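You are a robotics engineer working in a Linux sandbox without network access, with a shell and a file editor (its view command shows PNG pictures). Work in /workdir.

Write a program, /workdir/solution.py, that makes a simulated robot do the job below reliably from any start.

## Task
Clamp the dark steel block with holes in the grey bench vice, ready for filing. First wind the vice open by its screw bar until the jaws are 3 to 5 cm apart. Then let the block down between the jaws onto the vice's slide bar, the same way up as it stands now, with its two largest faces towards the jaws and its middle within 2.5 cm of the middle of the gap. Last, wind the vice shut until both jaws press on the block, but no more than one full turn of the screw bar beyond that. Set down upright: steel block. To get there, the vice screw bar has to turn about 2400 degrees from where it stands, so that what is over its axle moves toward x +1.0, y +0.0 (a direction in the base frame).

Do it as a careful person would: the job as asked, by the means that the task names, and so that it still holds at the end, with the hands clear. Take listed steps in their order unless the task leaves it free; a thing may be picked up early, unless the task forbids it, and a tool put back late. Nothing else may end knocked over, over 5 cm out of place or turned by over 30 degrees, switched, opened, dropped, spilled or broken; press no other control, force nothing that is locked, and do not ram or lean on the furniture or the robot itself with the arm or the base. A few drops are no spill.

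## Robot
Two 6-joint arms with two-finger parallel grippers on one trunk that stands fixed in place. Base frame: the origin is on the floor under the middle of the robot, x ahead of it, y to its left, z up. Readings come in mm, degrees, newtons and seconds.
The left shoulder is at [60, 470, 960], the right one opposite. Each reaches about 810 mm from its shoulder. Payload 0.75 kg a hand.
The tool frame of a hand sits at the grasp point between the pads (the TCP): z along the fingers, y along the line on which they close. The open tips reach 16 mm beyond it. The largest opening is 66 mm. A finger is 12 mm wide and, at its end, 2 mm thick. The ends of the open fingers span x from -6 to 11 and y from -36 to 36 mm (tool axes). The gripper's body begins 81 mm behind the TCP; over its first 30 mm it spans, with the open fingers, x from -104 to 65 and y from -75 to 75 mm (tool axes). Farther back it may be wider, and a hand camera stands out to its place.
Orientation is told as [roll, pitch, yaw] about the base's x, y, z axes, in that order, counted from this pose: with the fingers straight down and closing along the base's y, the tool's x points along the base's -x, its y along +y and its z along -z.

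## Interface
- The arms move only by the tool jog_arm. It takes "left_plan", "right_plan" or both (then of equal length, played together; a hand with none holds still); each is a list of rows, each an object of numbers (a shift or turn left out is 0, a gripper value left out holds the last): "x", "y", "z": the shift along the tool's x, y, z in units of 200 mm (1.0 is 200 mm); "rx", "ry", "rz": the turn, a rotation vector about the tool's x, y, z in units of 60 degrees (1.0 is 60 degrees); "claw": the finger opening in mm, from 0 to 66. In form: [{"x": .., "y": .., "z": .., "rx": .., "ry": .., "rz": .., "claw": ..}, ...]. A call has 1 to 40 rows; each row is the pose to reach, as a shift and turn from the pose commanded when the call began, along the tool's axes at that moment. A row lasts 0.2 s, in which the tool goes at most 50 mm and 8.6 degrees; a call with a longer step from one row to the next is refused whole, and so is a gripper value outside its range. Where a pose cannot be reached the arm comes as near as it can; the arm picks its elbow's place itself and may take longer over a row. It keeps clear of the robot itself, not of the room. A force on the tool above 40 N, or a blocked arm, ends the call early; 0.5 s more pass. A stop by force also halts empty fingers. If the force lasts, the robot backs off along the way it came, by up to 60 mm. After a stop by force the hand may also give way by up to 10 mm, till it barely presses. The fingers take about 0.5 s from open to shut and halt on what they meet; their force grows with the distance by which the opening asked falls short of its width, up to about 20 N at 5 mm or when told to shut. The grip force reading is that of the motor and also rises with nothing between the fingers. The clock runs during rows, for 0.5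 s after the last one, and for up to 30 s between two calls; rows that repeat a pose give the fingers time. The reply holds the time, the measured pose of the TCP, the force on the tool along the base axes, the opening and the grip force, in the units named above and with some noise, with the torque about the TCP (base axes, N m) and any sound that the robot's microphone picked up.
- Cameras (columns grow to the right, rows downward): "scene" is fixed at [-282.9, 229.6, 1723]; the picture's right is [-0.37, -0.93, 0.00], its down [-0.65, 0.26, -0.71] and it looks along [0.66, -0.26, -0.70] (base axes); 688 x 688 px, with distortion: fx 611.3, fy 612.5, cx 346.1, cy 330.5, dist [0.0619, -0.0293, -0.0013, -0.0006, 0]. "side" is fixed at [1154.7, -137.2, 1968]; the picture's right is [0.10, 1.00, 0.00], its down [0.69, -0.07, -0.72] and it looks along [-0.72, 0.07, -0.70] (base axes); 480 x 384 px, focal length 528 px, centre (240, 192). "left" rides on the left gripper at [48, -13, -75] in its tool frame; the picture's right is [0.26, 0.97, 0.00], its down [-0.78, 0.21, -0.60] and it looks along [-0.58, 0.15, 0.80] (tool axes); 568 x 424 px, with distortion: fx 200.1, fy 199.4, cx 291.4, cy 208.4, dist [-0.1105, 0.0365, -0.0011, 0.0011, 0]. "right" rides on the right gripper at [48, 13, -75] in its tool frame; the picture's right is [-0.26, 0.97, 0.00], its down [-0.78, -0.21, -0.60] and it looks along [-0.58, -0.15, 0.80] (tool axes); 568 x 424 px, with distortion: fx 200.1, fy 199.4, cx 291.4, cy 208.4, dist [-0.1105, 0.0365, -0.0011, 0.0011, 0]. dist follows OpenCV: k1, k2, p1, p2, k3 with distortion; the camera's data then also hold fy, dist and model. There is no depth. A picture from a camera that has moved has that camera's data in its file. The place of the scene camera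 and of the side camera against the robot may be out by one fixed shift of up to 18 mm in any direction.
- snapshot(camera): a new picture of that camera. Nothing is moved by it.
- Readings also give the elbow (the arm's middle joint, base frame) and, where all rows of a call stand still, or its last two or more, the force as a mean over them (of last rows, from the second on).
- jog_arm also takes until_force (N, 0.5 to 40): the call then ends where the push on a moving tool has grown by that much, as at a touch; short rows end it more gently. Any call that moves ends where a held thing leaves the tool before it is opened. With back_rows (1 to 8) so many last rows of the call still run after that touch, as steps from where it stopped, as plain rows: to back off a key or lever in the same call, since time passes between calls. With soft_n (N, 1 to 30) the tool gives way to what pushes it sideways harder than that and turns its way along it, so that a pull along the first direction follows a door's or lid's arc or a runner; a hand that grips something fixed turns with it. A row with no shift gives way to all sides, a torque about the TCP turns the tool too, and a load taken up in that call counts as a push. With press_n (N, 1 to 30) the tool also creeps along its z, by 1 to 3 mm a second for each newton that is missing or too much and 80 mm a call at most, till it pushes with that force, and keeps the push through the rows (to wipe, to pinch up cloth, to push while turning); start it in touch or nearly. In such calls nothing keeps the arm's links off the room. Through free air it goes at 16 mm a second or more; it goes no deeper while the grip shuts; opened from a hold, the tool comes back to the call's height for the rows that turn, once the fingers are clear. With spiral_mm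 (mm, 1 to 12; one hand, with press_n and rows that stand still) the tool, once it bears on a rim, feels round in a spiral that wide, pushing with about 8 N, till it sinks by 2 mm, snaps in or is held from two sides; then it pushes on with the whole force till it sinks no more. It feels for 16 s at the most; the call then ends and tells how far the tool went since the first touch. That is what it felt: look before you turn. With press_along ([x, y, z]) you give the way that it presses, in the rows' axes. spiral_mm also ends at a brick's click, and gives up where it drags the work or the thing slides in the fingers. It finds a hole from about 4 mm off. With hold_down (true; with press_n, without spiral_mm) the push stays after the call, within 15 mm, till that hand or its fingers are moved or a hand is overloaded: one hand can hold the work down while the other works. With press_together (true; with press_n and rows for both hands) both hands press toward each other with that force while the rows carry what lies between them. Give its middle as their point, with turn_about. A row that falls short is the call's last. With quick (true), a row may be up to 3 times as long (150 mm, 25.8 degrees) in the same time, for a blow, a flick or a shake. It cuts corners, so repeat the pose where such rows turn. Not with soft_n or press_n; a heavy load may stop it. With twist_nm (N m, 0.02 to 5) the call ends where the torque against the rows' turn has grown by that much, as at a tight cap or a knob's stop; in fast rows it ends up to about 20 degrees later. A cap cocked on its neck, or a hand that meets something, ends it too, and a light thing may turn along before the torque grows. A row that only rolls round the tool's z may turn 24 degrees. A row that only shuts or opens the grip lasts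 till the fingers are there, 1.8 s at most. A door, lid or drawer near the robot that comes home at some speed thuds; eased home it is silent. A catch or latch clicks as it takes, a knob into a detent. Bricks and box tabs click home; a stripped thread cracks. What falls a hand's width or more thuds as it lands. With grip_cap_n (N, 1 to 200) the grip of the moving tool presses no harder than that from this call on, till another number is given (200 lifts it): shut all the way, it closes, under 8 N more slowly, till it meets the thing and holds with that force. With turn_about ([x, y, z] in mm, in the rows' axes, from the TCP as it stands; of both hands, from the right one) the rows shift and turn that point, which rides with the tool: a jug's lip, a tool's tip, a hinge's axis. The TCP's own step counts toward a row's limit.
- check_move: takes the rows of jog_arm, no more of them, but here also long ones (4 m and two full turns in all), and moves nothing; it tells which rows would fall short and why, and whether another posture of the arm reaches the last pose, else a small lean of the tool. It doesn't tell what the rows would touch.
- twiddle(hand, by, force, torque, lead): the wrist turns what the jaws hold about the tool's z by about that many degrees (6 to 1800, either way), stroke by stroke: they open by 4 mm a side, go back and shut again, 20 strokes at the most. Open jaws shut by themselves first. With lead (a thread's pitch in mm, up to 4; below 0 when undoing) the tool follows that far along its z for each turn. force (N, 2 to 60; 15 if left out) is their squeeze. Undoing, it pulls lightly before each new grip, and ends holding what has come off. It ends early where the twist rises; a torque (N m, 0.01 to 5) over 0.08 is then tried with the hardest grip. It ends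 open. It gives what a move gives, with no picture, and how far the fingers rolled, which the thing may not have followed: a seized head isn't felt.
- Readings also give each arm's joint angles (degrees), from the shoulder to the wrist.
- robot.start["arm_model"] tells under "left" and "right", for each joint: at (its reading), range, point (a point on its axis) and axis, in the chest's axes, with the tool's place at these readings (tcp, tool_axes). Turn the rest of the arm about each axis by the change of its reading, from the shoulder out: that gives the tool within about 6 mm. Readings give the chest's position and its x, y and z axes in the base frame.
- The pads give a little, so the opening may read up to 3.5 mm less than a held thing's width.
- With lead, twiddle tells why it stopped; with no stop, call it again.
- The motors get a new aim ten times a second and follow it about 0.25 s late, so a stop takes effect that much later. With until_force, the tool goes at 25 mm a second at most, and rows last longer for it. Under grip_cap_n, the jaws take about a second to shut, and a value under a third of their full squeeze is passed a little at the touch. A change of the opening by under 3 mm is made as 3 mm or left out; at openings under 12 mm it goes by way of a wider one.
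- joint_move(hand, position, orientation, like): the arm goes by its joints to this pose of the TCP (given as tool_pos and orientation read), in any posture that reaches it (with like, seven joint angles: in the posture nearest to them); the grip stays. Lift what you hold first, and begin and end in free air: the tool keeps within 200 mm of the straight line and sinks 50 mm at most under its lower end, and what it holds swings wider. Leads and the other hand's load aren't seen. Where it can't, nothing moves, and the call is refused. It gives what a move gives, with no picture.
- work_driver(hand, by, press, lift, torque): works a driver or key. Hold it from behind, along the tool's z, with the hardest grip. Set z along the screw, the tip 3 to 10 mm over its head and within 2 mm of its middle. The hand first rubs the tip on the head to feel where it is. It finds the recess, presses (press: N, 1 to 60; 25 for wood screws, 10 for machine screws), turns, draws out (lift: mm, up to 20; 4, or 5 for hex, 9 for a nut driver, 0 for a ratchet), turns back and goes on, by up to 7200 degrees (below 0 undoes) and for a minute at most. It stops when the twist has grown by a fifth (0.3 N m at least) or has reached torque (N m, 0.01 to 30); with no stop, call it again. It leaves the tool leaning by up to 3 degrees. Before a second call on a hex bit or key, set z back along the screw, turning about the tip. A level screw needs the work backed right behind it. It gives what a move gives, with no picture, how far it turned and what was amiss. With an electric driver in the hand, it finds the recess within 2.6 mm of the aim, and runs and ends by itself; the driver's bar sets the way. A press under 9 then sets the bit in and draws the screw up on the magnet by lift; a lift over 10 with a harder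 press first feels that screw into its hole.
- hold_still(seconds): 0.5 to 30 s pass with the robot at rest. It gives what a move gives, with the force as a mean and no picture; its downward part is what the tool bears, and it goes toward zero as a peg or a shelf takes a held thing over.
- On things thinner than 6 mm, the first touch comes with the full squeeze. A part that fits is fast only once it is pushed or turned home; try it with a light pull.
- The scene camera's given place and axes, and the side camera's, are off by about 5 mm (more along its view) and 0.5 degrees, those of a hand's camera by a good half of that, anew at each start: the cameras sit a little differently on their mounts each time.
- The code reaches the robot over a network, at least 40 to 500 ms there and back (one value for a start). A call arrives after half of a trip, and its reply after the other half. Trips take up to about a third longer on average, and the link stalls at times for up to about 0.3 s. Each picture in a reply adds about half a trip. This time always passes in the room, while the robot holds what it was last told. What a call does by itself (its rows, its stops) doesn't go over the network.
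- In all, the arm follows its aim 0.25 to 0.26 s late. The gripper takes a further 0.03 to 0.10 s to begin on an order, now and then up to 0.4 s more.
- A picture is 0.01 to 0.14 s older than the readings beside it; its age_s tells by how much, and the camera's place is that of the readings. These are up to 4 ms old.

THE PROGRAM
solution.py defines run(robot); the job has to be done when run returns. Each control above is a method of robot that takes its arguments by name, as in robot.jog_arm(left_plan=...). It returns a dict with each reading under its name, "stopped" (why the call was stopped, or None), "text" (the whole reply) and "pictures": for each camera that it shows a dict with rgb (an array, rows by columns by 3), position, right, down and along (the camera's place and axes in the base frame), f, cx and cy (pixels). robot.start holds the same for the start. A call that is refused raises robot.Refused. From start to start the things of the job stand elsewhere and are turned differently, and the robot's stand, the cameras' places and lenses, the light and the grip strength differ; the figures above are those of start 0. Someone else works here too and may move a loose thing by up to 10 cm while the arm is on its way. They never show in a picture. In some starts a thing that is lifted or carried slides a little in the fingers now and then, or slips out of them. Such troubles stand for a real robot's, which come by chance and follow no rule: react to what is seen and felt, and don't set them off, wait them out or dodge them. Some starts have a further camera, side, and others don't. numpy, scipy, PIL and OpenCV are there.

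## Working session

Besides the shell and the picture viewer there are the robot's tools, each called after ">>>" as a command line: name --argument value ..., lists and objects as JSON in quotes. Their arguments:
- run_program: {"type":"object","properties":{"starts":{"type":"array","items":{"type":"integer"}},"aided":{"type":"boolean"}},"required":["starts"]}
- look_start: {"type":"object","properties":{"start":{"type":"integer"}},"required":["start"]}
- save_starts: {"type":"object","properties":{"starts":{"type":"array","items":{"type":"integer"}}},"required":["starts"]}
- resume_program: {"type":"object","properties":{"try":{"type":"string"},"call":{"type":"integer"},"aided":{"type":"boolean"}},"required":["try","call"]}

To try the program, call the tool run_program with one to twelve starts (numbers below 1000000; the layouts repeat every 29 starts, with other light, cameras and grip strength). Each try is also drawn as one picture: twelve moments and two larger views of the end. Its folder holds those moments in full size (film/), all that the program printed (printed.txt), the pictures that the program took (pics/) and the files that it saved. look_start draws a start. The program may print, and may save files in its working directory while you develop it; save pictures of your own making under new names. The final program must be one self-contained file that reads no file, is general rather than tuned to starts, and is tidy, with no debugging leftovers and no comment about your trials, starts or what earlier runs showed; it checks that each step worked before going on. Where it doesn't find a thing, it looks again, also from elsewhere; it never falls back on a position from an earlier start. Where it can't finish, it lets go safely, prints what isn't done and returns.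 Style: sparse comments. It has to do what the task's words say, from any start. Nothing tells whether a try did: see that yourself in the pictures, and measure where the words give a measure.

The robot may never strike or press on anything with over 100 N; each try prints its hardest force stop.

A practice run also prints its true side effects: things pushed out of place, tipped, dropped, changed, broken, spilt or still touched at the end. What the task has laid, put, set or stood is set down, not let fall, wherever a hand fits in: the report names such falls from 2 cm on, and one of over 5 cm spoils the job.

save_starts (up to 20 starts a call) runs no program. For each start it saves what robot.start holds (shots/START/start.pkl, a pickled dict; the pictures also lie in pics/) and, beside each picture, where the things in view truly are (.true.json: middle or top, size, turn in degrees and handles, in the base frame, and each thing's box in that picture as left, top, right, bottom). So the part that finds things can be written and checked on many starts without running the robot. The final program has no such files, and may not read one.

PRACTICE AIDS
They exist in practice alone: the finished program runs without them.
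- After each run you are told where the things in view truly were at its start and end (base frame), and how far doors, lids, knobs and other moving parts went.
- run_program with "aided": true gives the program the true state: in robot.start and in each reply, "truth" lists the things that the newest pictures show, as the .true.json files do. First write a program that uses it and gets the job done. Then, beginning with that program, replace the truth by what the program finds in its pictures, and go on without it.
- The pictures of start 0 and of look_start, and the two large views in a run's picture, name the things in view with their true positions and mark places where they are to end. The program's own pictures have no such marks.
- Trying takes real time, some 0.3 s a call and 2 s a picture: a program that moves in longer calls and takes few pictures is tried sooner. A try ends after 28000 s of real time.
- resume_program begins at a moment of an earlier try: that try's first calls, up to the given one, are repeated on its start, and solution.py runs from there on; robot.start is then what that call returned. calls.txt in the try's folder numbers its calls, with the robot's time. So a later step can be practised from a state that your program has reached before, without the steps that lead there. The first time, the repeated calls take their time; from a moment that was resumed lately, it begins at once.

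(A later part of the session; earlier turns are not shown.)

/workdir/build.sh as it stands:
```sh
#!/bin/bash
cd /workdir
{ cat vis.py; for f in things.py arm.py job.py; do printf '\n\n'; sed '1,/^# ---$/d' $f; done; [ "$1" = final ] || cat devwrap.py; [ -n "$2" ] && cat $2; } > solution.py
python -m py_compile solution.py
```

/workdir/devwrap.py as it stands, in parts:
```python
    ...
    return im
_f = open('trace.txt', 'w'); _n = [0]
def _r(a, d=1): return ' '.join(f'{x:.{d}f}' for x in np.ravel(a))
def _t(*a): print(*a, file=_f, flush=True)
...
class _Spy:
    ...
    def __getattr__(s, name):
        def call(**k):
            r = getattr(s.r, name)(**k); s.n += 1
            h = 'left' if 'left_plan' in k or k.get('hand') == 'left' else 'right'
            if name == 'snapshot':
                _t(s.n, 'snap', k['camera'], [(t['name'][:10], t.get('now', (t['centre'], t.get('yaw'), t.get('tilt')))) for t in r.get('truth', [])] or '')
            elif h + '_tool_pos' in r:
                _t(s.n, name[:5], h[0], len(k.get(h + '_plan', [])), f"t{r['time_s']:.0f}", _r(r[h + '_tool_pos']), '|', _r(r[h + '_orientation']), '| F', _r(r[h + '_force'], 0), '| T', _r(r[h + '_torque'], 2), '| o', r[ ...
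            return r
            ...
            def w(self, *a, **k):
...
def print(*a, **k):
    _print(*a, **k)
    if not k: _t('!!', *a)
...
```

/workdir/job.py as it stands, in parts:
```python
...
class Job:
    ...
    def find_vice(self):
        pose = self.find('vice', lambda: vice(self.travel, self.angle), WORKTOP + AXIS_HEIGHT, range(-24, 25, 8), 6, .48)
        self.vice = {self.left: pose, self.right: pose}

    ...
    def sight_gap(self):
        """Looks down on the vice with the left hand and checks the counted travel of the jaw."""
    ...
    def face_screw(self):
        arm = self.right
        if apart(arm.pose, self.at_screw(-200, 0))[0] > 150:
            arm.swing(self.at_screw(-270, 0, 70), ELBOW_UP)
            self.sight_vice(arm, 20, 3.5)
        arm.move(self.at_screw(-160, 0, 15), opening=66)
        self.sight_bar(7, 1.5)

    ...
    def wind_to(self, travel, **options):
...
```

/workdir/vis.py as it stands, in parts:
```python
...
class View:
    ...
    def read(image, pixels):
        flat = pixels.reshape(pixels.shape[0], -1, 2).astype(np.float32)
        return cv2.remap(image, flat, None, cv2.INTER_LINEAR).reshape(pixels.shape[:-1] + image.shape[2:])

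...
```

```bash
cd /workdir; sed -n '/> pick/,$p' runs/007_start2/trace.txt | cut -c1-220 | head -90
```

```text
> pick
> find 898.2 4 0.6
115 snap scene [('vice screw', 2782.5), ('steel setu', ([437.0, 361.0, 905.0], 0.0, 0)), ('vice jaw', 46.4)]
  fit026 block q=0.84 at 427.1 363.0 897.3 | 0.9 0.5 -0.0 |   d 1.1 1.0 -1.0 | 0.9 0.5 -0.0 | 
  fit027 block q=0.36 at 296.4 39.7 900.5 | 0.9 0.0 1.4 |   d -1.6 -2.3 2.2 | 0.9 0.0 1.4 | 
> plan_grasp
     slant 20.0
116 jog_a l 16 t281 424.7 363.5 1070.2 | -0.7 -19.6 0.1 | F 15 -6 7 | T 0.24 0.40 0.05 | o 66.1 0.0  
     miss(tool) 3.3 0.5 2.3 | 0.7 0.4 -0.1
> sight_block 18 4
117 snap left [('vice screw', 2782.5), ('steel setu', ([437.0, 361.0, 905.0], 0.0, 0)), ('vice jaw', 46.4), ('wood scrap', ([563.0, 507.0, 893.0], -120.0, 0)), ('scrap tin', ([580.0, 498.0, 910.0], -90.0, 0)), ('wood scr
  fit028 block q=0.86 at 427.3 360.5 898.2 | -1.2 3.0 3.1 |   d 0.2 -2.5 0.9 | -1.2 3.0 3.1 | 
> plan_grasp
     slant 20.0
118 jog_a l 6 t284 429.7 361.4 985.3 | -1.3 -17.5 3.6 | F -0 1 5 | T -0.06 0.12 0.02 | o 42.0 0.0  
     miss(tool) -1.1 0.2 -0.6 | 0.1 -0.6 -0.1
> sight_block 5 1.5
119 snap left [('vice screw', 2782.5), ('steel setu', ([437.0, 361.0, 905.0], 0.0, 0)), ('vice jaw', 46.4), ('wood scrap', ([563.0, 507.0, 893.0], -120.0, 0)), ('scrap tin', ([580.0, 498.0, 910.0], -90.0, 0)), ('wood scr
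  fit029 block q=0.82 at 432.7 365.0 898.9 | -1.3 3.3 3.6 |   d 5.4 4.5 0.7 | -0.1 0.3 0.5 | 
120 jog_a l 4 t287 434.3 363.8 951.3 | -1.5 -16.5 3.7 | F -1 -1 5 | T 0.09 0.10 0.03 | o 42.0 0.2  
     miss(tool) -0.1 -1.9 -1.2 | 0.3 0.1 0.2
> sight_block 3 1.5
121 snap left [('vice screw', 2782.5), ('steel setu', ([437.0, 361.0, 905.0], 0.0, 0)), ('vice jaw', 46.4), ('wood scrap', ([563.0, 507.0, 893.0], -120.0, 0)), ('scrap tin', ([580.0, 498.0, 910.0], -90.0, 0)), ('wood scr
  fit030 block q=0.76 at 434.7 365.9 899.3 | -0.7 3.2 4.1 |   d 1.9 0.9 0.5 | 0.6 -0.1 0.5 | 
122 jog_a l 2 t289 435.2 366.5 949.7 | -0.2 -16.6 3.9 | F -11 4 -2 | T -0.13 -0.05 -0.01 | o 42.0 0.1  
     miss(tool) 1.3 0.2 0.5 | -0.3 0.1 0.4
123 jog_a l 4 t291 438.0 366.6 931.6 | -0.8 -16.8 4.4 | F 2 -2 7 | T 0.10 0.46 0.05 | o 42.0 0.1  
     miss(tool) -1.9 0.1 -0.5 | 0.1 -0.1 -0.1
> sight_block 2 1
124 snap left [('vice screw', 2782.5), ('steel setu', ([437.0, 361.0, 905.0], 0.0, 0)), ('vice jaw', 46.4), ('wood scrap', ([563.0, 507.0, 893.0], -120.0, 0)), ('scrap tin', ([580.0, 498.0, 910.0], -90.0, 0)), ('wood scr
  fit031 block q=0.73 at 436.5 367.0 899.9 | -0.9 3.0 4.0 |   d 1.8 1.0 0.5 | -0.2 -0.2 -0.1 | 
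125 jog_a l 2 t294 437.7 367.2 930.7 | -0.7 -16.8 4.6 | F 4 -3 10 | T 0.20 0.56 0.17 | o 25.2 31.9  
126 jog_a l 5 t296 435.7 367.2 945.1 | -0.6 -15.4 4.7 | F 0 -0 -16 | T -0.07 -0.41 -0.06 | o 25.2 31.9  
     miss(tool) 5.0 0.3 9.6 | -0.1 1.4 -0.1
> sight_held
127 snap left [('vice screw', 2782.5), ('steel setu', ([435.0, 362.0, 915.0], 0.0, 1)), ('vice jaw', 46.4), ('wood scrap', ([563.0, 507.0, 893.0], -120.0, 0)), ('scrap tin', ([580.0, 498.0, 910.0], -90.0, 0)), ('wood scr
  fit032 block q=0.74 at 434.0 367.2 908.8 | -1.1 4.1 4.0 |   d -0.0 0.2 -5.8 | -0.2 -0.3 -0.2 | 
     held 11.6 0.6 34.7 | 0.0 19.5 0.0
> let_down
128 jog_a l 21 t302 332.7 37.4 1093.7 | 1.3 -17.4 3.0 | F -12 28 -20 | T -0.35 -0.03 -0.20 | o 25.2 31.9  
     miss(tool) 0.1 2.5 -6.7 | 0.2 -1.1 -0.6
> sight_held
129 snap left [('vice screw', 2782.5), ('steel setu', ([328.0, 27.0, 1058.0], 0.0, 1)), ('vice jaw', 46.4)]
  fit033 block q=0.68 at 331.0 38.7 1050.8 | 1.1 1.9 3.0 |   d -0.5 -0.1 -6.4 | -0.0 -0.2 -0.4 | 
     held 14.1 0.5 40.7 | 0.0 19.3 0.0
  fit034 vice q=0.67 at 394.9 63.8 917.4 | 1.4 3.2 3.1 | 46.4 2781.6  d 0.3 0.4 -1.4 | -0.2 -0.1 0.2 | 0.0 -1.4
     block-seat -72.4 4.9 89.5 | -0.2 -1.3 0.3
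130 jog_a l 4 t306 356.8 35.8 1081.5 | 0.5 -16.6 2.6 | F -0 1 -1 | T -0.18 0.05 -0.02 | o 0.0 24.7 stopped in row 4 (left hand): the held thing left the tool; the commanded pose is now the measured one heard: thud
!! Trouble: stopped in row 4 (left hand): the held thing left the tool; the commanded pose is now the measured one
> stand_clear
131 jog_a r 5 t308 397.3 -190.4 916.9 | 81.2 85.1 -10.3 | F 12 6 -10 | T -0.35 0.06 -0.31 | o 66.1 0.1  
     miss(tool) -2.9 -0.7 0.1 | 0.1 -0.1 0.3
> load_vice
> pick
> find 896.8 4 0.6
132 snap scene [('vice screw', 2782.5), ('steel setu', ([1325.0, -384.0, 13.0], -51.0, 90)), ('vice jaw', 46.4)]
  fit035 block q=0.34 at 293.9 40.5 896.7 | 0.8 -0.0 0.9 |   d -0.1 -1.5 -0.1 | 0.8 -0.0 0.9 | 
  fit036 block q=0.34 at 296.9 12.1 898.8 | 0.1 0.1 3.0 |   d -1.1 2.1 2.0 | 0.1 0.1 -7.0 | 
133 snap side [('vice screw', 2782.5), ('steel setu', ([1325.0, -384.0, 13.0], -51.0, 90)), ('vice jaw', 46.4)]
  fit037 block q=0.45 at 270.8 522.6 900.5 | 0.4 -0.4 -91.1 |   d 4.8 0.6 3.7 | 0.4 -0.4 -1.1 | 
  fit038 block q=0.63 at 228.2 -2.4 896.6 | 0.1 -0.1 -90.7 |   d -1.8 -0.4 -0.2 | 0.1 -0.1 -0.7 | 
> plan_grasp
!! Trouble: the block or the vice is out of reach
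> stand_clear
> load_vice
> pick
> find 896.8 4 0.6
134 snap scene [('vice screw', 2782.5), ('steel setu', ([1325.0, -384.0, 13.0], -51.0, 90)), ('vice jaw', 46.4)]
  fit039 block q=0.36 at 293.9 40.6 896.7 | 0.7 -0.1 1.3 |   d -0.1 -1.4 -0.1 | 0.7 -0.1 1.3 | 
  fit040 block q=0.36 at 296.1 11.7 900.2 | 0.1 0.1 3.5 |   d -1.9 1.7 3.4 | 0.1 0.1 -6.5 | 
135 snap side [('vice screw', 2782.5), ('steel setu', ([1325.0, -384.0, 13.0], -51.0, 90)), ('vice jaw', 46.4)]
  fit041 block q=0.44 at 271.1 521.9 898.4 | 0.3 -0.3 -90.9 |   d 5.1 -0.1 1.6 | 0.3 -0.3 -0.9 | 
  fit042 block q=0.61 at 202.9 10.5 897.9 | -0.3 0.2 83.4 |   d 0.9 0.5 1.1 | -0.3 0.2 3.4 | 
136 jog_a l 15 t337 371.2 332.0 1137.9 | -0.9 0.4 0.1 | F 15 -7 10 | T -0.07 -0.45 0.07 | o 66.1 0.0  
     miss(tool) -1.2 2.0 2.1 | 0.9 0.4 -0.1
137 snap left [('vice screw', 2782.5), ('steel setu', ([1325.0, -384.0, 13.0], -51.0, 90)), ('vice jaw', 46.4), ('wood scrap', ([563.0, 507.0, 893.0], -120.0, 0)), ('scrap tin', ([580.0, 498.0, 910.0], -90.0, 0)), ('wood
  fit043 block q=0.00 at 674.0 610.0 896.8 | 0.0 0.0 30.0 |   d 0.0 0.0 0.0 | 0.0 0.0 0.0 | 
  fit044 block q=0.00 at 646.0 590.0 896.8 | 0.0 0.0 30.0 |   d 0.0 0.0 0.0 | 0.0 0.0 0.0 | 
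138 snap scene [('vice screw', 2782.5), ('steel setu', ([1325.0, -384.0, 13.0], -51.0, 90)), ('vice jaw', 46.4), ('wood scrap', ([563.0, 507.0, 893.0], -120.0, 0)), ('scrap tin', ([580.0, 498.0, 910.0], -90.0, 0)), ('woo
  fit045 block q=0.34 at 294.5 40.9 896.7 | 0.7 -0.1 1.0 |   d 0.5 -1.1 -0.1 | 0.7 -0.1 1.0 | 
  fit046 block q=0.34 at 296.5 12.1 900.2 | 0.1 0.2 3.1 |   d -1.5 2.1 3.4 | 0.1 0.2 -6.9 | 
139 snap side [('vice screw', 2782.5), ('steel setu', ([1325.0, -384.0, 13.0], -51.0, 90)), ('vice jaw', 46.4), ('wood scrap', ([563.0, 507.0, 893.0], -120.0, 0)), ('scrap tin', ([580.0, 498.0, 910.0], -90.0, 0)), ('wood
  fit047 block q=0.63 at 228.4 -2.2 896.6 | 0.1 -0.1 -90.4 |   d -1.6 -0.2 -0.2 | 0.1 -0.1 -0.4 | 
  fit048 block q=0.54 at 203.4 13.2 895.9 | -0.2 0.1 83.1 |   d 1.4 -0.8 -0.9 | -0.2 0.1 3.1 | 
> plan_grasp
!! Trouble: the block or the vice is out of reach
> stand_clear
> load_vice
> pick
> find 896.8 4 0.6
```

View /workdir/runs/007_start2/film.png

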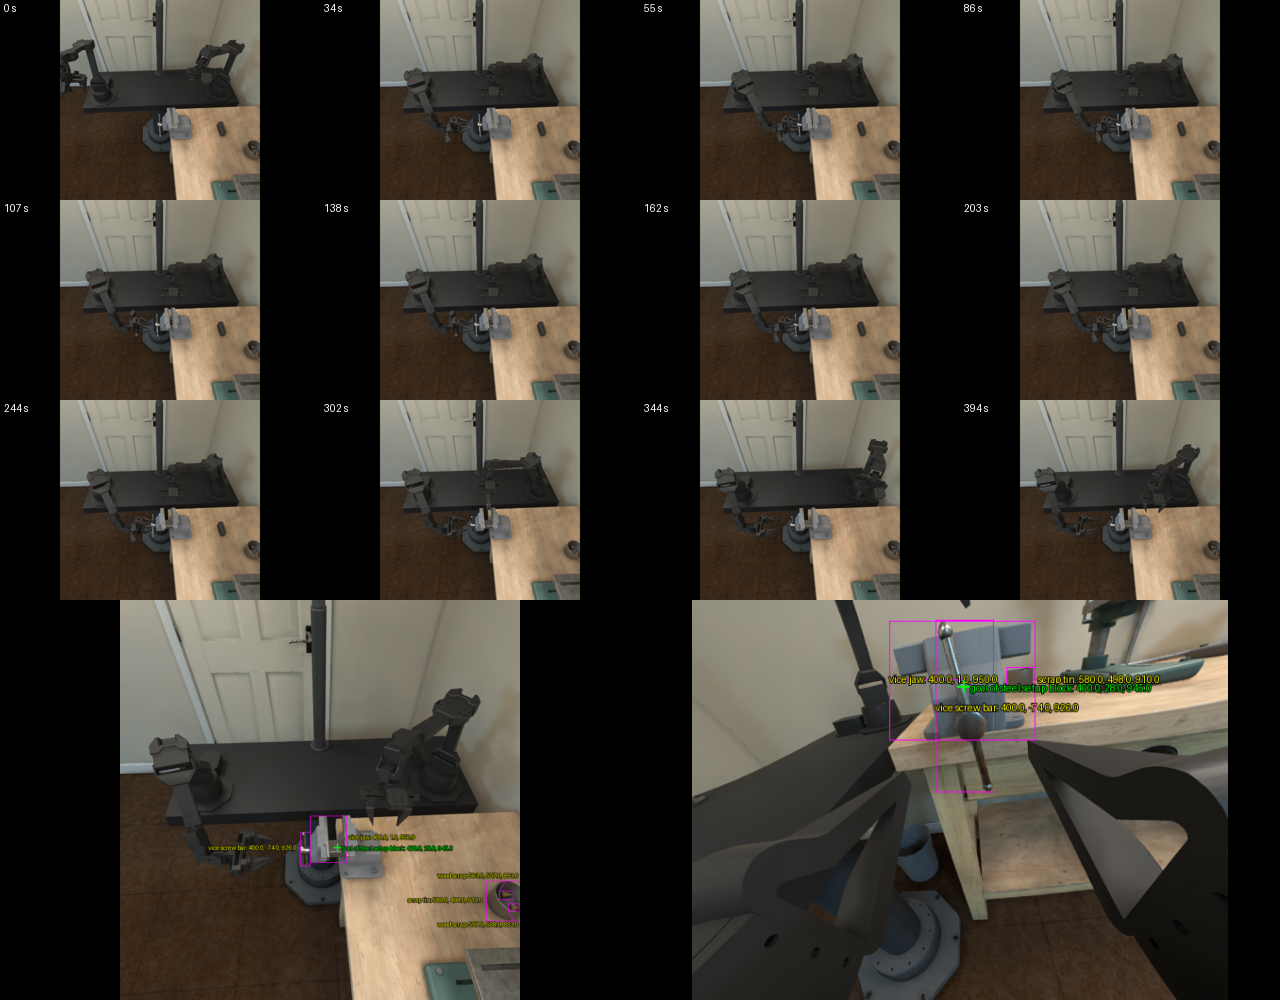

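```bash
cd /workdir; sed -n '/> let_down/,/> clamp/p' runs/007_start16/trace.txt | grep -v snap | cut -c1-200 | tail -48;  tail -42 runs/007_start16/trace.txt | cut -c1-230 | grep -v "miss\|^>"
```

```text
> sight_held
  fit033 block q=0.61 at 374.4 15.5 1072.1 | -1.3 -1.7 -0.5 |   d -0.4 0.1 0.2 | -0.2 0.5 0.2 | 
     held 12.2 0.8 27.7 | 0.0 28.1 0.0
  fit034 vice q=0.68 at 454.4 38.5 929.3 | -0.0 -1.0 -1.8 | 46.4 2781.5  d 0.3 3.5 0.2 | 0.6 0.1 -0.4 | 0.0 -1.0
     block-seat -76.8 -2.4 103.5 | -1.1 -0.7 1.1
137 jog_a l 5 t321 399.4 14.2 1073.6 | -0.5 -29.0 -1.4 | F -7 12 -6 | T 0.31 0.08 0.22 | o 25.1 33.3  
     miss(tool) -0.3 -0.5 0.7 | 0.3 0.1 -0.3
> sight_held
  fit035 block q=0.65 at 402.3 14.8 1043.2 | -0.7 -0.4 -1.5 |   d -0.1 -0.0 0.2 | -0.2 0.5 0.1 | 
     held 12.2 0.9 27.5 | 0.0 28.6 0.0
  fit036 vice q=0.65 at 453.5 39.7 929.4 | -0.0 -1.2 -1.8 | 46.4 2780.9  d -0.9 1.2 0.2 | 0.0 -0.2 0.0 | 0.0 -1.6
     block-seat -48.1 -3.3 74.0 | -0.5 0.7 0.1
139 jog_a l 7 t326 442.5 15.4 1034.4 | 0.4 -29.4 -1.9 | F -17 24 -13 | T 0.32 0.07 0.16 | o 25.1 32.8  
     miss(tool) 0.9 -0.5 0.2 | -0.4 0.3 0.1
> sight_held
  fit037 block q=0.63 at 445.4 15.8 1004.3 | -0.4 -0.8 -1.6 |   d -0.0 -0.2 0.1 | -0.7 0.0 0.1 | 
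     held 12.2 0.9 27.4 | 0.0 28.6 0.0
  fit038 vice q=0.64 at 451.8 41.7 928.9 | 0.2 -1.0 -1.6 | 46.4 2780.8  d -1.7 2.0 -0.5 | 0.2 0.1 0.2 | 0.0 -1.7
     block-seat -4.3 -2.3 34.9 | 0.1 0.2 -0.1
141 jog_a l 4 t330 446.9 16.6 1010.0 | 1.2 -29.8 -2.2 | F 16 -28 6 | T 0.16 0.37 0.04 | o 25.1 32.9  
     miss(tool) 2.4 -0.9 3.7 | -0.7 -0.2 0.4
> sight_held
  fit039 block q=0.64 at 450.0 17.8 979.7 | 0.1 -1.2 -1.6 |   d -0.1 -0.3 0.1 | -0.8 -0.1 -0.0 | 
     held 12.2 0.8 27.3 | 0.0 28.5 0.0
  fit040 vice q=0.59 at 451.3 41.7 929.0 | 0.2 -0.7 -1.8 | 46.4 2785.8  d -0.4 0.0 0.1 | 0.0 0.4 -0.2 | -0.0 3.3
     block-seat -0.0 -0.2 10.1 | 0.8 -0.6 0.2
143 jog_a l 2 t333 447.2 18.0 1009.2 | 0.6 -28.8 -1.8 | F -2 2 -12 | T -0.19 -0.28 -0.08 | o 25.1 32.7  
     miss(tool) 2.6 0.5 4.5 | -0.4 0.3 -0.1
144 jog_a l 2 t334 446.8 16.7 1012.3 | 0.1 -28.8 -1.9 | F 0 1 -13 | T -0.17 -0.27 -0.08 | o 25.1 33.5  
     miss(tool) 1.4 -0.8 1.6 | 0.2 0.3 0.0
145 jog_a l 6 t336 449.3 17.8 1007.4 | -0.2 -29.9 -1.9 | F 16 -26 7 | T 0.35 0.38 0.09 | o 25.1 32.5  
     miss(tool) -6.4 0.4 -7.9 | 0.5 -0.8 0.0
> sight_held
  fit041 block q=0.64 at 452.3 18.1 977.2 | -0.8 -1.4 -2.0 |   d 0.0 -0.1 -0.1 | -0.6 0.0 0.0 | 
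     held 12.2 0.9 27.4 | 0.0 28.5 0.0
  fit042 vice q=0.60 at 451.4 41.7 929.0 | 0.3 -0.7 -1.9 | 46.4 2781.2  d 0.1 -0.0 0.0 | 0.1 -0.1 -0.2 | -0.0 -1.3
     block-seat 2.2 0.1 7.6 | -0.6 -0.7 -0.1
147 jog_a l 23 t349 398.5 18.2 1089.1 | 0.0 -30.2 -2.3 | F 3 -3 -6 | T -0.31 -0.05 -0.20 | o 29.1 0.1  
     miss(tool) -6.5 1.4 -7.4 | 0.5 -1.0 0.2
> sight_seated
> sight_gap
148 jog_a l 7 t352 299.2 31.0 1098.2 | 0.3 -10.0 -1.5 | F 6 -8 -2 | T -0.22 -0.25 -0.04 | o 66.0 0.0  
     miss(tool) 1.9 1.1 0.5 | -0.4 0.0 -0.4
  fit043 vice q=0.74 at 454.0 35.5 929.1 | -0.5 -1.0 -1.3 | 46.4 2782.5  d 2.5 -6.1 0.0 | -0.9 -0.3 0.7 | 0.0 0.0
  fit044 block q=0.85 at 455.7 12.5 969.4 | -1.0 -1.8 -2.2 |   d 3.0 -0.2 -0.6 | -0.5 -0.8 -1.0 | 
     seated 3.0 -0.1 -0.6 1.3
!! seated 3.0 -0.1 -0.6 | 1.3 travel 46.37
> clamp
210 jog_a r 4 t481 469.7 -66.0 942.2 | -92.6 -1.6 176.0 | F -14 -8 6 | T 0.23 -0.12 0.40 | o 66.0 0.1  
211 jog_a r 2 t482 468.0 -69.0 936.2 | -92.1 -2.2 176.0 | F 4 3 6 | T -0.31 0.08 -0.38 | o 66.0 0.1  
212 jog_a r 2 t484 467.9 -69.6 933.9 | -92.1 -2.0 175.9 | F 3 4 5 | T -0.81 -0.02 -0.22 | o 29.1 32.8  
213 jog_a r 2 t485 467.7 -69.1 934.5 | -92.4 20.1 175.0 | F 7 5 4 | T -0.68 0.16 -0.18 | o 29.1 33.0  
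214 jog_a r 4 t487 465.4 -111.3 926.2 | -91.8 20.2 175.4 | F 16 7 -10 | T -0.28 0.09 -0.35 | o 66.0 0.1  
215 snap right [('vice screw', 1416.4), ('steel setu', ([452.0, 34.0, 967.0], 0.0, 0)), ('vice jaw', 23.6)]
  fit055 vice q=0.59 at 477.9 33.7 938.4 | 2.0 3.2 -4.1 | 23.6 1416.9  d 0.5 0.2 -0.6 | -0.2 0.2 -0.2 | -0.0 -0.2
     bar 1416.9 travel 23.61
216 jog_a r 4 t491 466.4 -65.4 943.4 | -92.7 20.7 174.7 | F -13 -9 6 | T 0.23 -0.10 0.35 | o 66.0 0.1  
217 jog_a r 2 t492 470.1 -69.5 935.9 | -91.8 19.5 175.5 | F -13 -6 6 | T -0.30 0.01 -0.36 | o 66.0 0.2  
218 jog_a r 2 t493 469.9 -69.5 935.8 | -92.0 19.7 175.6 | F -14 -5 8 | T -0.77 0.04 -0.47 | o 29.1 33.0  
219 jog_a r 18 t499 466.1 -68.1 944.1 | -143.1 85.7 124.3 | F -0 -0 1 | T -0.45 -0.06 -0.29 | o 26.8 32.6 stopped in row 15 (right hand): the torque grew by the amount asked; the commanded pose is now the measured on 
220 jog_a r 4 t500 467.7 -107.9 924.1 | -112.0 85.7 153.6 | F 15 8 -11 | T -0.33 0.08 -0.33 | o 65.8 0.1  
221 snap right [('vice screw', 1372.6), ('steel setu', ([452.0, 34.0, 967.0], 0.0, 0)), ('vice jaw', 22.9)]
  fit056 vice q=0.54 at 477.5 36.5 937.1 | 2.2 3.1 -4.4 | 22.5 1358.4  d -0.4 2.7 -1.2 | 0.2 -0.1 -0.3 | 0.0 9.2
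     bar 1373.2 travel 22.89
222 jog_a l 3 t505 308.8 37.2 1116.6 | -2.3 -11.1 -0.9 | F -7 11 -7 | T 0.30 0.13 0.09 | o 66.0 0.0  
223 snap left [('vice screw', 1372.6), ('steel setu', ([452.0, 34.0, 967.0], 0.0, 0)), ('vice jaw', 22.9)]
  fit057 vice q=0.76 at 453.9 35.4 930.2 | -0.7 -1.3 -1.3 | 22.6 1372.5  d -0.0 -0.1 1.1 | -0.2 -0.3 -0.1 | -0.3 -0.6
  fit058 block q=0.71 at 454.9 23.9 970.4 | -1.9 -1.4 -1.7 |   d 2.1 -0.6 -0.5 | -1.2 -0.1 -0.3 | 
     seated 2.1 -0.6 -0.6 1.3
!! seated 2.1 -0.6 -0.6 | 1.3 travel 22.89
224 jog_a r 5 t508 461.7 -174.3 928.5 | -120.8 85.3 145.0 | F 14 5 -11 | T -0.36 0.10 -0.35 | o 65.8 0.1  
!! The block is clamped in the vice.
!! real 470 cpu 132
```

```bash
cd /workdir; grep -A4 '> sight_gap' runs/007_start7/trace.txt | grep -E "fit|snap" | cut -c1-200;  sed -n '/> let_down/,/> clamp/p' runs/007_start7/trace.txt | grep -E "seat|held "; ls runs/007_start7/*.jpg | wc -l
```

```text
3 snap left [('vice screw', -0.0), ('steel setu', ([463.0, 254.0, 905.0], 0.0, 0)), ('vice jaw', -0.0)]
  fit005 vice q=0.71 at 402.6 101.4 924.5 | 0.8 0.4 3.4 | 0.0 -2.5  d -22.3 16.4 -3.7 | 0.8 0.4 3.1 | 0.0 -2.5
142 snap left [('vice screw', 2423.4), ('steel setu', ([463.0, 254.0, 905.0], 0.0, 0)), ('vice jaw', 40.4)]
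  fit027 vice q=0.75 at 402.2 102.6 924.7 | 0.9 0.2 3.4 | 40.2 2782.4  d -0.4 1.2 0.2 | 0.1 -0.2 0.0 | -6.2 -1.2
146 snap left [('vice screw', 2423.4), ('steel setu', ([463.0, 254.0, 905.0], 0.0, 0)), ('vice jaw', 40.4)]
  fit030 vice q=0.74 at 401.6 101.8 924.9 | 0.7 0.3 3.4 | 40.2 2783.2  d -25.3 16.8 -5.3 | 0.7 0.3 3.1 | -0.0 -0.3
178 snap left [('vice screw', 2614.0), ('steel setu', ([463.0, 254.0, 905.0], 0.0, 0)), ('vice jaw', 43.6)]
  fit037 vice q=0.76 at 402.3 102.9 925.0 | 0.9 0.2 3.4 | 43.3 3154.6  d 0.7 1.1 0.2 | 0.2 -0.0 0.0 | -3.1 0.1
182 snap left [('vice screw', 2614.0), ('steel setu', ([463.0, 254.0, 905.0], 0.0, 0)), ('vice jaw', 43.6)]
  fit040 vice q=0.74 at 401.4 102.1 925.1 | 0.7 0.3 3.3 | 43.4 3155.0  d -26.0 17.2 -5.5 | 0.7 0.3 2.9 | 0.1 0.6
203 snap left [('vice screw', 2797.5), ('steel setu', ([463.0, 254.0, 905.0], 0.0, 0)), ('vice jaw', 46.6)]
  fit045 vice q=0.77 at 402.1 102.7 925.1 | 0.9 0.3 3.4 | 46.4 3338.2  d 0.6 0.6 0.0 | 0.1 -0.0 0.1 | -0.0 0.2
230 snap left [('vice screw', 2797.5), ('steel setu', ([403.0, 72.0, 967.0], 0.0, 0)), ('vice jaw', 46.6)]
  fit063 vice q=0.72 at 402.0 102.5 925.1 | 0.7 0.2 3.5 | 46.3 3338.3  d 0.1 3.4 -0.3 | -0.0 -0.3 0.4 | -0.1 0.3
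307 snap left [('vice screw', 1376.0), ('steel setu', ([403.0, 84.0, 967.0], 0.0, 0)), ('vice jaw', 22.9)]
  fit077 vice q=0.73 at 402.9 103.0 924.4 | 0.8 0.2 3.5 | 22.8 1914.9  d 1.0 0.5 -0.8 | 0.0 -0.0 0.0 | 0.1 -1.2
     held 4.6 0.4 29.9 | 0.0 0.8 0.0
     block-seat -65.7 2.6 100.2 | -0.8 0.4 0.6
     held 4.7 0.3 29.8 | 0.0 1.0 0.0
     block-seat -39.3 6.0 72.9 | -0.1 0.4 0.0
     held 5.3 0.6 29.2 | 0.0 2.0 0.0
     block-seat -2.8 1.0 34.4 | -0.5 0.8 -0.1
     held 4.7 0.5 29.6 | 0.0 1.0 0.0
     block-seat -1.3 2.0 9.6 | 1.1 -0.2 -0.2
     held 4.4 0.6 29.8 | 0.0 0.4 0.0
     block-seat 1.5 0.3 1.6 | 0.3 -1.4 0.4
> sight_seated
     seated 3.1 -1.4 -0.3 2.4
!! seated 3.1 -1.4 -0.3 | 2.4 travel 46.39
78
```

```bash
cd /workdir; grep -E "snap right|  bar " runs/007_start7/trace.txt | sed -E "s/.*screw', ([-0-9.]+).*/true \1/" | tr '\n' ' ' | tr -s ' ' | sed 's/true/\ntrue/g' | head -32 | cut -c1-60 | paste - - ; echo; sed -n 22,70p runs/007_start7/trace.txt | grep -v "^>\|snap" | cut -c1-200
```

```text
	true -0.0 
true -0.0 bar 0.4 travel 0.01 	true -0.0 bar 0.1 travel 0.00 
true 179.5 bar 179.9 travel 3.00 	true 247.3 bar 427.0 travel 7.12 
true 247.3 bar 427.0 travel 7.12 	true 240.6 bar 600.1 travel 10.00 
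true 240.6 bar 600.3 travel 10.01 	true 360.4 bar 720.2 travel 12.00 
true 541.3 bar 900.7 travel 15.01 	true 720.6 bar 1080.5 travel 18.01 
true 900.2 bar 1259.8 travel 21.00 	true 1080.5 bar 1440.1 travel 24.00 
true 1260.6 bar 1620.0 travel 27.00 	true 1440.7 bar 1800.4 travel 30.01 
true 1619.9 bar 1979.6 travel 32.99 	true 1800.9 bar 2160.7 travel 36.01 
true 1981.0 bar 2340.8 travel 39.01 	true 2160.5 bar 2520.1 travel 42.00 
true 2340.8 bar 2700.2 travel 45.00 	true 2423.4 bar 2783.6 travel 46.39 
true 2423.4 bar 2784.0 travel 40.23 	true 2423.4 bar 2783.8 travel 40.22 
true 2519.8 bar 2879.6 travel 41.82 	true 2584.2 bar 3123.5 travel 45.89 
true 2584.2 bar 3124.0 travel 45.89 	true 2614.0 bar 3154.5 travel 46.40 
true 2614.0 bar 3154.6 travel 43.33 	true 2614.0 bar 3153.6 travel 43.32 
true 2700.7 bar 3240.6 travel 44.77 	true 2797.5 bar 3338.1 travel 46.39 

  fit007 vice q=0.61 at 397.3 100.4 922.9 | 0.2 -1.1 0.3 | 0.0 0.4  d -0.1 -6.8 5.1 | -0.3 -0.1 0.3 | 0.0 0.4
     bar 0.4 travel 0.01
8 jog_a r 5 t40 399.2 -52.2 928.5 | 90.4 0.0 -0.4 | F -2 -1 2 | T 0.15 0.04 0.03 | o 65.9 0.1  
9 jog_a r 3 t41 399.2 -20.5 924.2 | 90.3 -1.0 0.4 | F -11 -10 6 | T 0.25 -0.03 0.32 | o 65.9 0.2  
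     miss(tool) 0.9 1.7 -0.8 | -0.1 0.1 -0.3
  fit008 vice q=0.60 at 400.4 98.6 923.8 | -0.0 -1.0 -0.3 | 0.0 0.1  d 3.0 -1.7 0.9 | -0.2 0.0 -0.6 | -0.0 -0.3
     bar 0.1 travel 0.00
11 jog_a r 4 t46 401.0 18.9 924.3 | 90.0 -0.9 -0.3 | F -11 -10 5 | T 0.34 0.00 0.10 | o 65.9 0.1  
     miss(tool) 0.9 0.4 -0.5 | 0.0 0.1 0.1
12 jog_a r 2 t47 401.3 19.5 925.4 | 90.2 -1.0 -0.2 | F -11 -12 8 | T -0.13 -0.02 -0.27 | o 29.1 27.1  
13 jog_a r 13 t51 396.6 17.2 925.0 | -90.5 0.6 -178.9 | F -3 -11 5 | T -0.03 -0.28 0.40 | o 29.3 27.2  
14 jog_a r 4 t54 401.8 -26.4 915.1 | -88.8 -1.2 178.2 | F 11 10 -11 | T -0.32 0.08 -0.32 | o 65.9 0.0  
     miss(tool) 4.2 8.8 -1.8 | -1.2 1.4 1.8
15 jog_a r 9 t56 401.2 -27.1 915.8 | 89.0 -0.6 -1.5 | F 6 6 -9 | T -0.07 0.04 -0.09 | o 65.9 0.0  
  fit009 vice q=0.59 at 400.3 98.5 923.4 | 0.1 -1.1 -0.4 | 3.0 179.9  d -0.2 0.1 -0.5 | 0.1 -0.0 0.1 | -0.0 -0.6
     bar 179.9 travel 3.00
17 jog_a r 4 t61 401.6 17.3 930.6 | 90.4 -1.4 -0.3 | F -11 -12 6 | T 0.29 -0.10 0.35 | o 65.9 0.0  
     miss(tool) 0.2 7.4 0.2 | -0.4 -0.1 -0.3
18 jog_a r 2 t62 402.4 16.6 923.3 | 90.1 -1.4 -0.3 | F -10 -7 7 | T -0.27 0.09 -0.32 | o 65.9 0.1  
     miss(tool) -0.5 0.1 -0.5 | -0.1 -0.1 -0.3
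19 jog_a r 2 t64 402.2 16.7 925.7 | 90.3 -1.6 0.0 | F -12 -9 8 | T -0.32 0.10 -0.28 | o 29.1 26.7  
20 jog_a r 13 t68 396.2 15.4 925.1 | -90.7 1.4 -178.3 | F -7 -12 5 | T -0.22 -0.29 0.13 | o 29.3 27.7  
21 jog_a r 4 t70 395.9 15.1 925.4 | -90.7 1.5 -178.1 | F -4 -4 1 | T 0.05 -0.02 -0.10 | o 65.9 0.2  
     miss(tool) -2.0 -2.3 42.0 | 0.7 -2.1 -0.1
22 jog_a r 9 t72 401.9 14.5 924.1 | 91.1 -0.3 2.2 | F -7 -6 5 | T 0.16 0.15 0.09 | o 65.9 0.1  
23 jog_a r 3 t74 400.5 -25.9 904.1 | 88.9 -0.3 -0.5 | F 11 9 -10 | T -0.33 0.03 -0.31 | o 65.9 0.1  
     miss(tool) 1.6 -19.1 1.0 | 1.1 -0.3 0.6
  fit010 vice q=0.48 at 399.9 100.1 923.1 | -0.1 -1.1 -0.5 | 6.0 370.7  d -0.3 0.9 -0.1 | -0.1 0.0 -0.3 | -0.0 10.5
     bar 427.0 travel 7.12
25 jog_a r 4 t78 400.4 -26.9 905.0 | 88.1 65.0 -2.5 | F 12 7 -10 | T -0.19 -0.07 0.04 | o 65.9 0.0  
26 jog_a r 2 t80 399.0 -26.5 919.8 | 89.6 66.6 -1.1 | F 10 6 -11 | T 0.34 -0.01 0.14 | o 65.9 0.0  
     miss(tool) -1.3 -0.9 0.6 | 0.2 -0.1 0.8
  fit011 vice q=0.64 at 397.5 102.0 922.3 | -0.5 -1.0 0.3 | 7.1 427.1  d -2.9 2.0 -0.8 | -0.5 0.1 1.2 | -0.0 0.1
```

```bash
cd /workdir; python - <<'E'
s=open('devwrap.py').read()
s=s.replace("            h = 'left' if","            if name != 'snapshot': print(s.n, name, {a: b if not a.endswith('plan') else [[round(x, 3) for x in w.values()] for w in b] for a, b in k.items()}, '\\n', r['text'], file=_g, flush=True)\n            h = 'left' if")
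s=s.replace("_f = open('trace.txt', 'w');","_f = open('trace.txt', 'w'); _g = open('texts.txt', 'w');")
s=s.replace("def _r(a","import warnings; warnings.simplefilter('ignore')\ndef _r(a")
open('devwrap.py','w').write(s)
E
cat > x1.py <<'E'
def _run(robot):
    job = Job(robot); job.find_vice(); job.sight_gap(); job.face_screw(); job.wind_to(12)
E
./build.sh dev x1.py
```

```text
(no output)
```

>>> run_program --starts '[7]' --aided true

```text
start 7: the program ran to its end; ended at 103 s after 42 calls; force stops 0; side effects: none; picture: runs/008_start7/film.png
truly, at the start (base frame, mm): vice screw bar middle [400.0, 23.0, 926.0], turned to -0.0 degrees (shut 0.0, open 200.0); steel setup block middle [463.0, 254.0, 905.0], turned 0.0 degrees; vice jaw middle [400.0, 98.0, 950.0], slid to -0.0 (shut 0.0, open 80.0)
truly, at the end (base frame, mm): vice screw bar middle [400.0, 16.0, 926.0], turned to 420.4 degrees (shut 0.0, open 200.0); steel setup block middle [463.0, 254.0, 905.0], turned 0.0 degrees; vice jaw middle [400.0, 91.0, 950.0], slid to 7.0 (shut 0.0, open 80.0)
truly, parts that move: vice screw bar turns from 0 (shut) to 200 (open) degrees: -0 at the start, -0 to 538.9 on the way, 420.4 at the end; vice jaw slides from 0 (shut) to 80 (open) mm: -0 at the start, -0 to 9 on the way, 7 at the end
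real 102 cpu 39
```

```bash
cd /workdir; grep -B1 -A1 "miss(tool).* [34][0-9]\.[0-9] |" runs/008_start7/trace.txt | cut -c1-200; n=$(grep -B1 "miss(tool).* [34][0-9]\.[0-9] |" runs/008_start7/trace.txt | head -1 | cut -d' ' -f1); grep -A22 "^$n jog" runs/008_start7/texts.txt | cut -c1-700; echo ....; grep -A4 "^14 jog" runs/008_start7/texts.txt | cut -c1-700
```

```text
28 jog_a r 4 t78 395.8 11.3 925.4 | -90.5 1.0 -178.3 | F -3 -2 1 | T 0.03 0.01 -0.03 | o 65.9 0.1  
     miss(tool) -1.7 -2.2 42.8 | 0.4 -2.2 0.1
> get_ready 1.0
--
39 jog_a r 4 t99 394.4 12.0 925.5 | -90.0 2.8 -178.4 | F -4 -4 1 | T 0.02 -0.01 -0.08 | o 65.9 0.1  
     miss(tool) -1.8 -2.5 41.8 | 0.5 -1.2 0.2
> get_ready 1.0
28 jog_arm {'right_plan': [[0.0, 0.0, 0.0, 0.0, -0.0, 0.0, 66.0], [-0.007, -0.045, -0.114, 0.006, 0.016, -0.018, 66.0], [-0.004, -0.039, -0.223, 0.001, 0.033, -0.019, 66.0], [-0.004, -0.039, -0.223, 0.001, 0.033, -0.019, 66.0]]} 
 time_s: 78.5
left_tool_pos: [386.0, 90.3, 1091.7]
left_orientation: [0.5, -9.8, 0.1]
left_force: [-2.2, 2.1, -1.2]
left_torque: [0.0, 0.02, 0.01]
left_opening: 65.9
left_grasp_force: 0.1
left_joint angles: [52.6, 28.5, 0.0, 43.4, -8.2, 102.4, 50.5]
left_elbow: [178.8, 315.0, 1195.0]
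right_tool_pos: [395.8, 11.3, 925.4]
right_orientation: [-90.5, 1.0, -178.3]
right_force: [-3.3, -2.3, 1.2]
right_torque: [0.03, 0.01, -0.03]
right_opening: 65.9
right_grasp_force: 0.1
right_joint angles: [39.5, 41.1, 0.0, 97.0, 120.4, 66.2, 124.1]
right_elbow: [247.1, -316.0, 1147.0]
right hand out of reach, approached as far as the arm can: row 1 (row 1: the arm can't take that pose from this posture; short by 0.0 mm and 3.0 degrees)
right joints allow a turn about the tool's z of: [50.0, -300.0]
chest position: [-0.0, -0.0, 959.8]
chest axes: [[1.0, 0.0, 0.0], [0.0, 1.0, 0.0], [0.0, 0.0, 1.0]]
29 jog_arm {'right_plan': [[0.0, -0.0, -0.0, 0.0, 0.0, -0.333], [0.0, -0.0, -0.0, 0.0, 0.0, -0.666], [0.0, -0.0, -0.0, 0.0, 0.0, -0.999], [0.0, -0.0, -0.0, -0.0, 0.0, -1.332], [0.0, -0.0, -0.0, -0.0, 0.0, -1.665], [0.0, -0.0, -0.0, -0.0, 0.0, -1.998], [0.0, -0.0, -0.0, -0.0, 0.0, -2.331], [0.0, -0.0, -0.0, -0.0, 0.0, -2.664], [0.0, -0.0, -0.0, -0.0, 0.0, -2.997]]} 
....
14 jog_arm {'right_plan': [[-0.0, -0.0, -0.0, -0.0, -0.0, 0.0, 66.0], [-0.001, -0.047, -0.123, 0.004, 0.007, -0.02, 66.0], [0.0, -0.043, -0.229, -0.001, 0.018, -0.021, 66.0], [0.0, -0.043, -0.229, -0.001, 0.018, -0.021, 66.0]]} 
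 time_s: 47.2
left_tool_pos: [385.6, 91.0, 1094.0]
left_orientation: [0.3, -9.9, 0.1]
left_force: [-3.5, 5.0, -1.6]
```

```bash
cd /workdir; awk '/^[0-9]+ (jog|joint)/{n=$1} !/^(left_|right_|chest| time_s|[0-9]+ (jog|joint))/{print n": "$0}' runs/008_start7/texts.txt | grep -v "allow a turn" | cut -c1-300; grep -A20 "^27 jog" runs/008_start7/texts.txt | grep -v ^left | cut -c1-900;  grep "^2[4-8] " runs/008_start7/trace.txt | cut -c1-200; grep "right_joint" runs/008_start7/texts.txt | sed -n 16,22p
```

```text
28: right hand out of reach, approached as far as the arm can: row 1 (row 1: the arm can't take that pose from this posture; short by 0.0 mm and 3.0 degrees)
39: right hand out of reach, approached as far as the arm can: row 1 (row 1: the arm can't take that pose from this posture; short by 0.0 mm and 3.0 degrees)
27 jog_arm {'right_plan': [[-0.0, 0.0, -0.001, -0.0, 0.0, 0.234], [0.0, 0.0, -0.002, 0.0, 0.0, 0.468], [-0.0, 0.0, -0.004, 0.0, 0.0, 0.702], [-0.0, 0.0, -0.005, -0.0, 0.0, 0.936], [-0.0, 0.0, -0.006, -0.0, 0.0, 1.17], [0.0, 0.0, -0.007, -0.0, 0.0, 1.403], [0.0, 0.0, -0.008, -0.0, -0.0, 1.637], [0.0, 0.0, -0.009, -0.0, 0.0, 1.871], [0.0, 0.0, -0.011, 0.0, 0.0, 2.105], [0.0, 0.0, -0.012, 0.0, 0.0, 2.339], [0.0, 0.0, -0.013, 0.0, 0.0, 2.573], [0.0, 0.0, -0.014, 0.0, -0.0, 2.807], [0.0, 0.0, -0.015, -0.0, -0.0, -2.959]]} 
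 time_s: 76.1
right_tool_pos: [396.1, 11.6, 925.1]
right_orientation: [-90.5, 1.1, -178.5]
right_force: [-3.0, -11.2, 4.3]
right_torque: [-0.02, -0.31, 0.32]
right_opening: 29.3
right_grasp_force: 27.2
right_joint angles: [39.6, 41.1, 0.0, 97.0, 120.6, 66.1, 123.9]
right_elbow: [247.1, -316.0, 1147.0]
right joints allow a turn about the tool's z of: [50.0, -300.0]
chest position: [-0.5, -0.5, 959.8]
chest axes: [[1.0, 0.0, 0.0006], [0.0, 1.0, 0.0005], [-0.0006, -0.0005, 1.0]]
24 jog_a r 4 t70 400.6 12.4 929.9 | 90.5 -1.9 -0.6 | F -11 -10 5 | T 0.26 -0.05 0.29 | o 65.9 0.0  
25 jog_a r 2 t71 402.5 12.2 923.0 | 90.1 -1.6 -0.5 | F -10 -7 6 | T -0.24 0.03 -0.28 | o 65.9 0.0  
26 jog_a r 2 t73 402.3 12.6 925.4 | 90.5 -1.8 -0.3 | F -11 -8 6 | T -0.24 -0.02 -0.32 | o 29.3 27.2  
27 jog_a r 13 t76 396.1 11.6 925.1 | -90.5 1.1 -178.5 | F -3 -11 4 | T -0.02 -0.31 0.32 | o 29.3 27.2  
28 jog_a r 4 t78 395.8 11.3 925.4 | -90.5 1.0 -178.3 | F -3 -2 1 | T 0.03 0.01 -0.03 | o 65.9 0.1  
right_joint angles: [35.8, 38.3, 0.0, 104.9, 121.5, 67.5, -59.3]
right_joint angles: [39.8, 40.3, 0.0, 97.4, 122.5, 64.6, -57.4]
right_joint angles: [39.7, 41.3, 0.0, 96.9, 122.2, 64.6, -57.3]
right_joint angles: [39.6, 41.2, 0.0, 96.7, 122.1, 64.9, -57.3]
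right_joint angles: [39.6, 41.1, 0.0, 97.0, 120.6, 66.1, 123.9]
right_joint angles: [39.5, 41.1, 0.0, 97.0, 120.4, 66.2, 124.1]
right_joint angles: [38.9, 42.2, 0.0, 95.3, 119.5, 67.3, -54.3]
```

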